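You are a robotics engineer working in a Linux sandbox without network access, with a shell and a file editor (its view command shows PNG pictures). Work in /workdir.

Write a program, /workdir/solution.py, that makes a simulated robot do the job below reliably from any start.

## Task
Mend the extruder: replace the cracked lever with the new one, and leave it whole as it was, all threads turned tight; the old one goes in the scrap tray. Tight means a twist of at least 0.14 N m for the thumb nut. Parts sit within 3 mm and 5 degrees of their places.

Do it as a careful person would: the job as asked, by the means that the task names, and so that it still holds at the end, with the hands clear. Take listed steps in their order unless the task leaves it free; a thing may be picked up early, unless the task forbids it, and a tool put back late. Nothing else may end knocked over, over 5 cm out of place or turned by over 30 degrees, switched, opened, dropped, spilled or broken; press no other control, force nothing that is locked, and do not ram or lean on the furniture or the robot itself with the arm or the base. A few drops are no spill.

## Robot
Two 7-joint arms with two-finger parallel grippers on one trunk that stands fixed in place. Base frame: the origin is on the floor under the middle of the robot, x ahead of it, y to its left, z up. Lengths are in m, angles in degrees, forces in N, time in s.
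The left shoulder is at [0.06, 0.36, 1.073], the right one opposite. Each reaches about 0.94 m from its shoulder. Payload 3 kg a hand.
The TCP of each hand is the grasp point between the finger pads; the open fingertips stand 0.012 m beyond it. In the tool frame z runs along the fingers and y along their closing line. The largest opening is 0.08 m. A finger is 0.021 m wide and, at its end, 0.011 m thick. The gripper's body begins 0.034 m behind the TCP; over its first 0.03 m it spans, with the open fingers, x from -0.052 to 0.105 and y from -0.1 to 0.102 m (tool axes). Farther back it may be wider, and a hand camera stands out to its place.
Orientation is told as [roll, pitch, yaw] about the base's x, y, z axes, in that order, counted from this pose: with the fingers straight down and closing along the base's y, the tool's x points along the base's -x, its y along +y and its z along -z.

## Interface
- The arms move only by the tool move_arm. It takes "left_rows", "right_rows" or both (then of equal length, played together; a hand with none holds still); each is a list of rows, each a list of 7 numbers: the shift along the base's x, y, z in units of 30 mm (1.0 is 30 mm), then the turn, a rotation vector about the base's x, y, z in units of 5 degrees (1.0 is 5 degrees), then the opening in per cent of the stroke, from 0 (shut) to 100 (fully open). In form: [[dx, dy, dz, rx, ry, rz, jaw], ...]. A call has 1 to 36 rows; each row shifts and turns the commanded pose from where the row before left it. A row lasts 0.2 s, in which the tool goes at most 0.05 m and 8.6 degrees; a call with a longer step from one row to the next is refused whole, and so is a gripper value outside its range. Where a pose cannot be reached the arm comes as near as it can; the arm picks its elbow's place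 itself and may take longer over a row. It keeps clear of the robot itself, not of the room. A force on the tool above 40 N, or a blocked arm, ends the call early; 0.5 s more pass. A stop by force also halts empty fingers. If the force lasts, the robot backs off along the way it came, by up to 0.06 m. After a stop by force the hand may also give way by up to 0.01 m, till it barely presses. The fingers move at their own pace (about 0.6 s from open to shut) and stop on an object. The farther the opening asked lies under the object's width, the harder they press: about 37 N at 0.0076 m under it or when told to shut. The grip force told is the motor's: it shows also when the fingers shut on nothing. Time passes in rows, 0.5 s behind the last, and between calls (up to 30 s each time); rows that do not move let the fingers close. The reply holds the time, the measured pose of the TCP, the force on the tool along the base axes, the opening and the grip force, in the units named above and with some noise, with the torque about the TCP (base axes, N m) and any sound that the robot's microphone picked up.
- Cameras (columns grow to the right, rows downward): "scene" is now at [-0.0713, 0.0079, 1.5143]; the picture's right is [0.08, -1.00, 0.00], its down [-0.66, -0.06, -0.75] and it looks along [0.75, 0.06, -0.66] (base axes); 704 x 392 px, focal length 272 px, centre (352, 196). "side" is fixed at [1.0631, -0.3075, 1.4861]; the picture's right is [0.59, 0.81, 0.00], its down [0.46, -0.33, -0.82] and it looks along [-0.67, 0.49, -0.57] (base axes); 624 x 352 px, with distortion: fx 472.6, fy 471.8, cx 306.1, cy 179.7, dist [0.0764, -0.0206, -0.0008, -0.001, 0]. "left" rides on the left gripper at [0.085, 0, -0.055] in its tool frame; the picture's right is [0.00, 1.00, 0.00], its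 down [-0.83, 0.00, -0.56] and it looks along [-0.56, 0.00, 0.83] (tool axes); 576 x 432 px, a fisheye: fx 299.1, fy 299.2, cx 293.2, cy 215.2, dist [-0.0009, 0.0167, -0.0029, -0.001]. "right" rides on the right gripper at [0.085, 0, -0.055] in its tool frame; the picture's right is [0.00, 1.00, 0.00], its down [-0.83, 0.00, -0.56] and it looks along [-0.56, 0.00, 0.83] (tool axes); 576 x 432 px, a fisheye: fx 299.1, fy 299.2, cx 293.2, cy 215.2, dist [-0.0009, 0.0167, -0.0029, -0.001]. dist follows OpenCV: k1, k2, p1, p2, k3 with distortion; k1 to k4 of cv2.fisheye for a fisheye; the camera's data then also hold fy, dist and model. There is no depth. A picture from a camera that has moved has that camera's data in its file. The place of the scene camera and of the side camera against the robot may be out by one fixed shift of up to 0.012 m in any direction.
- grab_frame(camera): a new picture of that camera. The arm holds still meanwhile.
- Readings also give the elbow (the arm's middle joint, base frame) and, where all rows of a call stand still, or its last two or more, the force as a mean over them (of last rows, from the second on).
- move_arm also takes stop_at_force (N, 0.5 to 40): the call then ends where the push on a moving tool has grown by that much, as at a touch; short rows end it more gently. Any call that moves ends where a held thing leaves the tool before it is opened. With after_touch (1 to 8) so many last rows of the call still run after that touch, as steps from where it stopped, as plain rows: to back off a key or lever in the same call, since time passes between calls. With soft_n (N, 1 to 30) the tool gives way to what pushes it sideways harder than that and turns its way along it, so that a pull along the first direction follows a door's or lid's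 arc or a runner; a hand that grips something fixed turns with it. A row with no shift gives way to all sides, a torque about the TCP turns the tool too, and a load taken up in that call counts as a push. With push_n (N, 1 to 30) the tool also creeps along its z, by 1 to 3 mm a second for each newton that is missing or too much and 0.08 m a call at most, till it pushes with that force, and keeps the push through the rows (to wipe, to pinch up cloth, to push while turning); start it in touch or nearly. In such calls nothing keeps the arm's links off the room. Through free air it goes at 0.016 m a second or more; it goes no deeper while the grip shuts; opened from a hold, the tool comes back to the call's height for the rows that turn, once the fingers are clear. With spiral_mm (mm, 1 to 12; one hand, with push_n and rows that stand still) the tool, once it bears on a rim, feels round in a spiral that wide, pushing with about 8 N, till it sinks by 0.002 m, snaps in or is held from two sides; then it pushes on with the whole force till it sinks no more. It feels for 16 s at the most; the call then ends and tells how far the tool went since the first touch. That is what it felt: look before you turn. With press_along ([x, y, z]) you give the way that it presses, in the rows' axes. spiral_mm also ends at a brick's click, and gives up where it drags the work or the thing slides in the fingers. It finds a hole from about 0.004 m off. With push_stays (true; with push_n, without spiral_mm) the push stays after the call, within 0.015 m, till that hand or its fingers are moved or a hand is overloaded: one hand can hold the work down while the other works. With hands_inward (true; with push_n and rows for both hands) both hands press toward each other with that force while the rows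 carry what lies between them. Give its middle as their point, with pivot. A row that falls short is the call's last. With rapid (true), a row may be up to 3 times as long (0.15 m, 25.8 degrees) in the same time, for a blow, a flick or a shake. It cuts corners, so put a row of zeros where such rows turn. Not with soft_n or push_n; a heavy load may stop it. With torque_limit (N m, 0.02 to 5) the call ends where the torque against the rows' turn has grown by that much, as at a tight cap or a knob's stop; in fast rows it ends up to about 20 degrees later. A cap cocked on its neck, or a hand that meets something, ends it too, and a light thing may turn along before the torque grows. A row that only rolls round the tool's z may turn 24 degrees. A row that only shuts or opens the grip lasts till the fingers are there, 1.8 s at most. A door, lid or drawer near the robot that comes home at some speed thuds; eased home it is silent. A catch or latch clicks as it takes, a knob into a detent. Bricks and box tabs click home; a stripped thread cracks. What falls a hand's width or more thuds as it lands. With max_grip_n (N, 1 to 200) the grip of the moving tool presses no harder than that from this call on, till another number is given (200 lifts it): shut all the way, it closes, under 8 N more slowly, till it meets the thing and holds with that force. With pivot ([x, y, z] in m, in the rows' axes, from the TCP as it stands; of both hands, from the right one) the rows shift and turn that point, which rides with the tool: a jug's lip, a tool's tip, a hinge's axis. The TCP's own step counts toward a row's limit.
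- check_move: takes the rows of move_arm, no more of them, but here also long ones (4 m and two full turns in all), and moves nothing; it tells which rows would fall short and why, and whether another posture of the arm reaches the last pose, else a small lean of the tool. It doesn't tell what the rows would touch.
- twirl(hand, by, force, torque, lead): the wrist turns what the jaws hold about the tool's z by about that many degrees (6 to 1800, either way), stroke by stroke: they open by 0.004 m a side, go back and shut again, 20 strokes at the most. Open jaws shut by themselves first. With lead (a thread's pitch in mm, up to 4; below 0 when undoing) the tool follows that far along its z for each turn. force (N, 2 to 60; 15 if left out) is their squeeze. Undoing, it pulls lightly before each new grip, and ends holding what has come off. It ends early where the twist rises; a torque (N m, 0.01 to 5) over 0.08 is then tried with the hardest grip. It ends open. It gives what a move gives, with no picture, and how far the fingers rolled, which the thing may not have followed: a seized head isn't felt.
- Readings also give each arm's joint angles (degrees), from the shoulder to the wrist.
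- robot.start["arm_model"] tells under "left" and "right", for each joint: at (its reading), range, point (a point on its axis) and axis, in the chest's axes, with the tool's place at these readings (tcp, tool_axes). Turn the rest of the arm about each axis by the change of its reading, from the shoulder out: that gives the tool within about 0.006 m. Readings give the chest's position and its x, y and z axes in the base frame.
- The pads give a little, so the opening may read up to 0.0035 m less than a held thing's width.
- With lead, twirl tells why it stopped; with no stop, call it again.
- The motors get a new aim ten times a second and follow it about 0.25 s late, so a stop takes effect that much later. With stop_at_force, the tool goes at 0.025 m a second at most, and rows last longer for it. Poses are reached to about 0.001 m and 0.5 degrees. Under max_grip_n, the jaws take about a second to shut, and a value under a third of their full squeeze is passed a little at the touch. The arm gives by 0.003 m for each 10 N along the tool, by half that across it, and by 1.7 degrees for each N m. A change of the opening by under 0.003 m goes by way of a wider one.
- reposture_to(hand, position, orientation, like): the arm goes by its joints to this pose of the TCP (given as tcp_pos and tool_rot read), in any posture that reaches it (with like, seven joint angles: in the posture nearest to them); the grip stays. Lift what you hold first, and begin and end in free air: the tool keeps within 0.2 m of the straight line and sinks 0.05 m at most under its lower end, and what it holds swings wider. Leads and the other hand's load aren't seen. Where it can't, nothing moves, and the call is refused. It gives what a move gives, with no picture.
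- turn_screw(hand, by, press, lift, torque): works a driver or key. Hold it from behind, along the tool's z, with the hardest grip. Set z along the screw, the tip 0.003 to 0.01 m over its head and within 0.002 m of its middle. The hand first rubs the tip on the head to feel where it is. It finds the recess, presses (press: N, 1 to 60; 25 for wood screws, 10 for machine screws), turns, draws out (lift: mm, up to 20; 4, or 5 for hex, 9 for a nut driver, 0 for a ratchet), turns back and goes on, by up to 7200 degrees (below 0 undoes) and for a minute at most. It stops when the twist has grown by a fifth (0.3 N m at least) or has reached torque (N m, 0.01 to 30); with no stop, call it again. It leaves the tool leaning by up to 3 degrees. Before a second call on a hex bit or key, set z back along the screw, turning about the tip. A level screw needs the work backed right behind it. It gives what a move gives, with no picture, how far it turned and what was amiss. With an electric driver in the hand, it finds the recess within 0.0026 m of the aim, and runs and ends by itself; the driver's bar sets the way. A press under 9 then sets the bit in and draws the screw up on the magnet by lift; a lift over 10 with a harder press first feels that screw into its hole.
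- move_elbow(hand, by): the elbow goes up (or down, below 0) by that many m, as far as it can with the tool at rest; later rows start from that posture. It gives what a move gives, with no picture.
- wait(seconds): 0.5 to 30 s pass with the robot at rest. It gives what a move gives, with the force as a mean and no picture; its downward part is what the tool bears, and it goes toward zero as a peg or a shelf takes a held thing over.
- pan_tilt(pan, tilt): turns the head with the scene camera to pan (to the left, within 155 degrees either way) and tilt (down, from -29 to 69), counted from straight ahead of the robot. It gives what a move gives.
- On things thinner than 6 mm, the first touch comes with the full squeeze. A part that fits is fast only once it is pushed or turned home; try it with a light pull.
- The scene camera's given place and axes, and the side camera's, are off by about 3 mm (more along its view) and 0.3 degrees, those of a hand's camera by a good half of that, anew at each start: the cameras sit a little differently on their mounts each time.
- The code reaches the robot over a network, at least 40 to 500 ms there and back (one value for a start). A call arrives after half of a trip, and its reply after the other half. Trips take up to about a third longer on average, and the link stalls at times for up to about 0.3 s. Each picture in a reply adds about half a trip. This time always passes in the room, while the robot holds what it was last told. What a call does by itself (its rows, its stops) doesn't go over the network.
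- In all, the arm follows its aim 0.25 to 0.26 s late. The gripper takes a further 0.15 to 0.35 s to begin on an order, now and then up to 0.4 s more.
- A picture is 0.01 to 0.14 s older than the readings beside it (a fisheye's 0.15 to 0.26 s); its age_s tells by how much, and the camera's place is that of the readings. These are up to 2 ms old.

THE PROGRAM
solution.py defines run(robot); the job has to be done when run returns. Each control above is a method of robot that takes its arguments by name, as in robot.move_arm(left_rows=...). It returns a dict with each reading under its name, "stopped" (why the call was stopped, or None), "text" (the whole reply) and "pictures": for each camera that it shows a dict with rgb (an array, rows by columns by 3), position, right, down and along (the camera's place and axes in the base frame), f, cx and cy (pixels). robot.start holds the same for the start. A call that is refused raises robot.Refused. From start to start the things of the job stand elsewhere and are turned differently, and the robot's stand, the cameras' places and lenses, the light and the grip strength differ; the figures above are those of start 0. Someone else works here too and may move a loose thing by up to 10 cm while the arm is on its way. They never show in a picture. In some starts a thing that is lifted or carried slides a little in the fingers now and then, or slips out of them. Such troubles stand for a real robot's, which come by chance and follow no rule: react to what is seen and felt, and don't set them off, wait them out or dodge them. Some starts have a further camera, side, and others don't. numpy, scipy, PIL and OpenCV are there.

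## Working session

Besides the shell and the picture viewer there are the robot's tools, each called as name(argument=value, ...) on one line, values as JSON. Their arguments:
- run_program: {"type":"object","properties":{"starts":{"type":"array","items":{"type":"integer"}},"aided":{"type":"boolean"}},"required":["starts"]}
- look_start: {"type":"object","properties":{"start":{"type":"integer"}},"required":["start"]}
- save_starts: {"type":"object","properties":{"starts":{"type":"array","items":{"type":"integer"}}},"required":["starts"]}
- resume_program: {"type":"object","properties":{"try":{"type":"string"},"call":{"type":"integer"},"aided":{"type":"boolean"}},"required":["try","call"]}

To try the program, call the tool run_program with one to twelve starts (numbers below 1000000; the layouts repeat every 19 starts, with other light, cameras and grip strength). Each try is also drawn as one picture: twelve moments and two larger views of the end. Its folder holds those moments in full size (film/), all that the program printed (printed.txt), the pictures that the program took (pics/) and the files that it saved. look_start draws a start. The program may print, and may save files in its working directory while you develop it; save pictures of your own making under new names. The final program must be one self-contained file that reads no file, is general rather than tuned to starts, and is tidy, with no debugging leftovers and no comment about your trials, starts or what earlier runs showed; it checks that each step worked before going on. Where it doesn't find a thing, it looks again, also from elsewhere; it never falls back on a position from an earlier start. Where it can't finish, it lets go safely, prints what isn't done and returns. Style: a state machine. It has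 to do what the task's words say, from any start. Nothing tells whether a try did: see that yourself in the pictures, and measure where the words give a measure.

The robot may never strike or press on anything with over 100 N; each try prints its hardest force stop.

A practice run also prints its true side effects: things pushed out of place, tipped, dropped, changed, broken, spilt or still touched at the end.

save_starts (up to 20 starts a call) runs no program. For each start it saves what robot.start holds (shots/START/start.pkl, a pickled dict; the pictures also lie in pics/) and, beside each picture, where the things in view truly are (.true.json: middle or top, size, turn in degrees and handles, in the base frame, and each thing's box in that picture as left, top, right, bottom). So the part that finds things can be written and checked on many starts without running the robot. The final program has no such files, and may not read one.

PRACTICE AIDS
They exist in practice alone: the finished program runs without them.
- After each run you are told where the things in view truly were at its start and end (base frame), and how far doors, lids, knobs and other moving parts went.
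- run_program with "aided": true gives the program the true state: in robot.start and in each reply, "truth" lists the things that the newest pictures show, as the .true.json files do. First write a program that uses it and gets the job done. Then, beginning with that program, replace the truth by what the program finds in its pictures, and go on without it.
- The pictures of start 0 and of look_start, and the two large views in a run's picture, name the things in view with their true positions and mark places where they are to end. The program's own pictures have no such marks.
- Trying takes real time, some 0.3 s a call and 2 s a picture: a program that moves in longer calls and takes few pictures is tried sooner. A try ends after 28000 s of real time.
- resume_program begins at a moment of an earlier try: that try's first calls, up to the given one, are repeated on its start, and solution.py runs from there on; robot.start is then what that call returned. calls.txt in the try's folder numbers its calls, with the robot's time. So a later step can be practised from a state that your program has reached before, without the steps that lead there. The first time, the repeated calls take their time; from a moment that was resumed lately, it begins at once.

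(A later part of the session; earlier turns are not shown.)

View /workdir/v/s119_130.png

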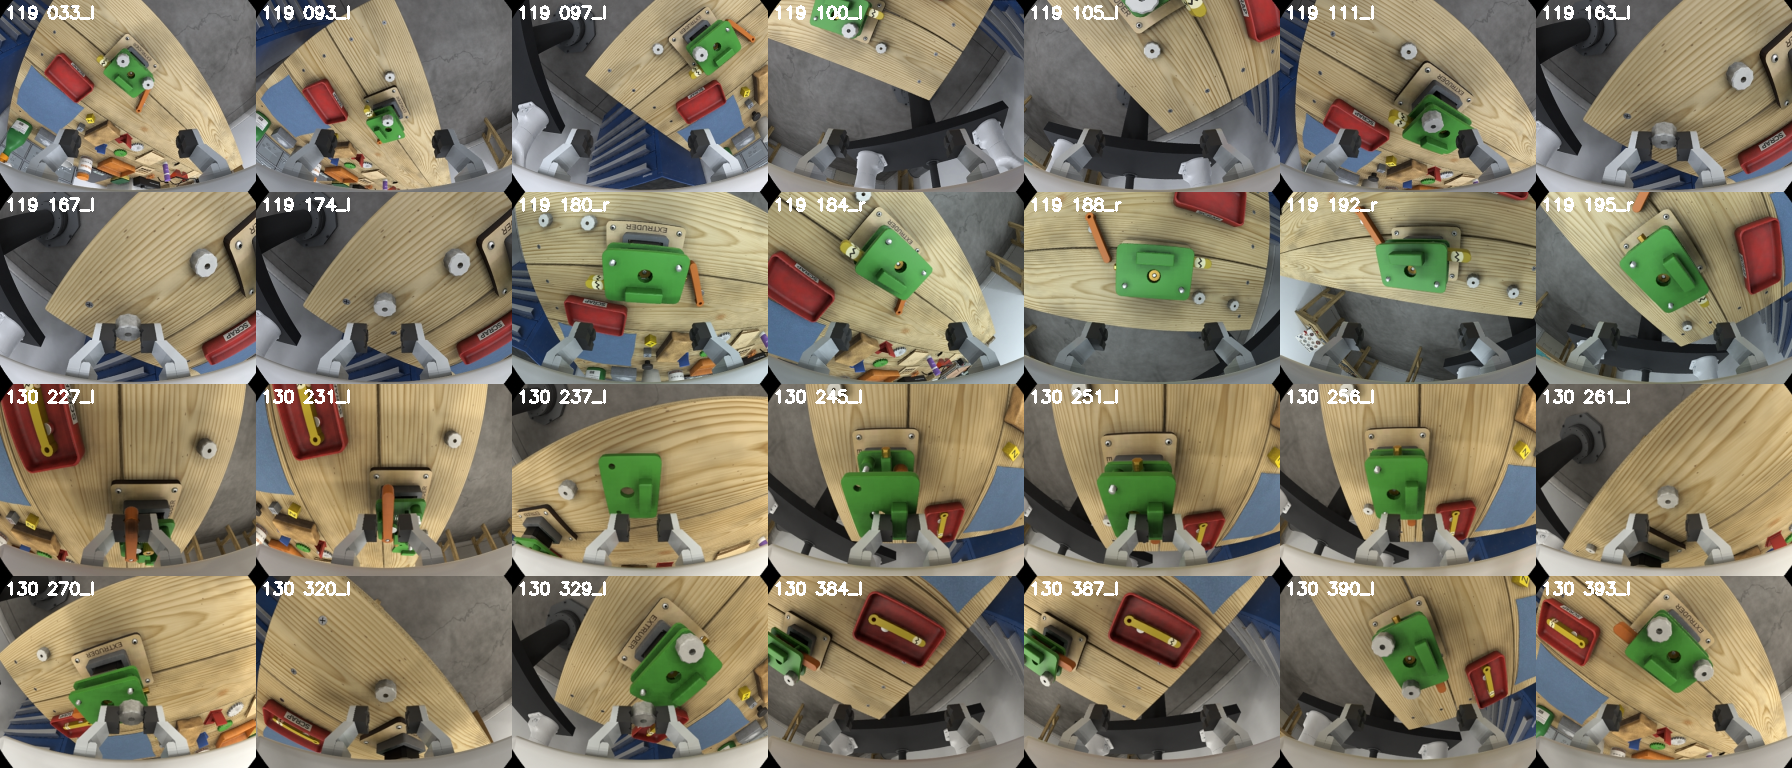

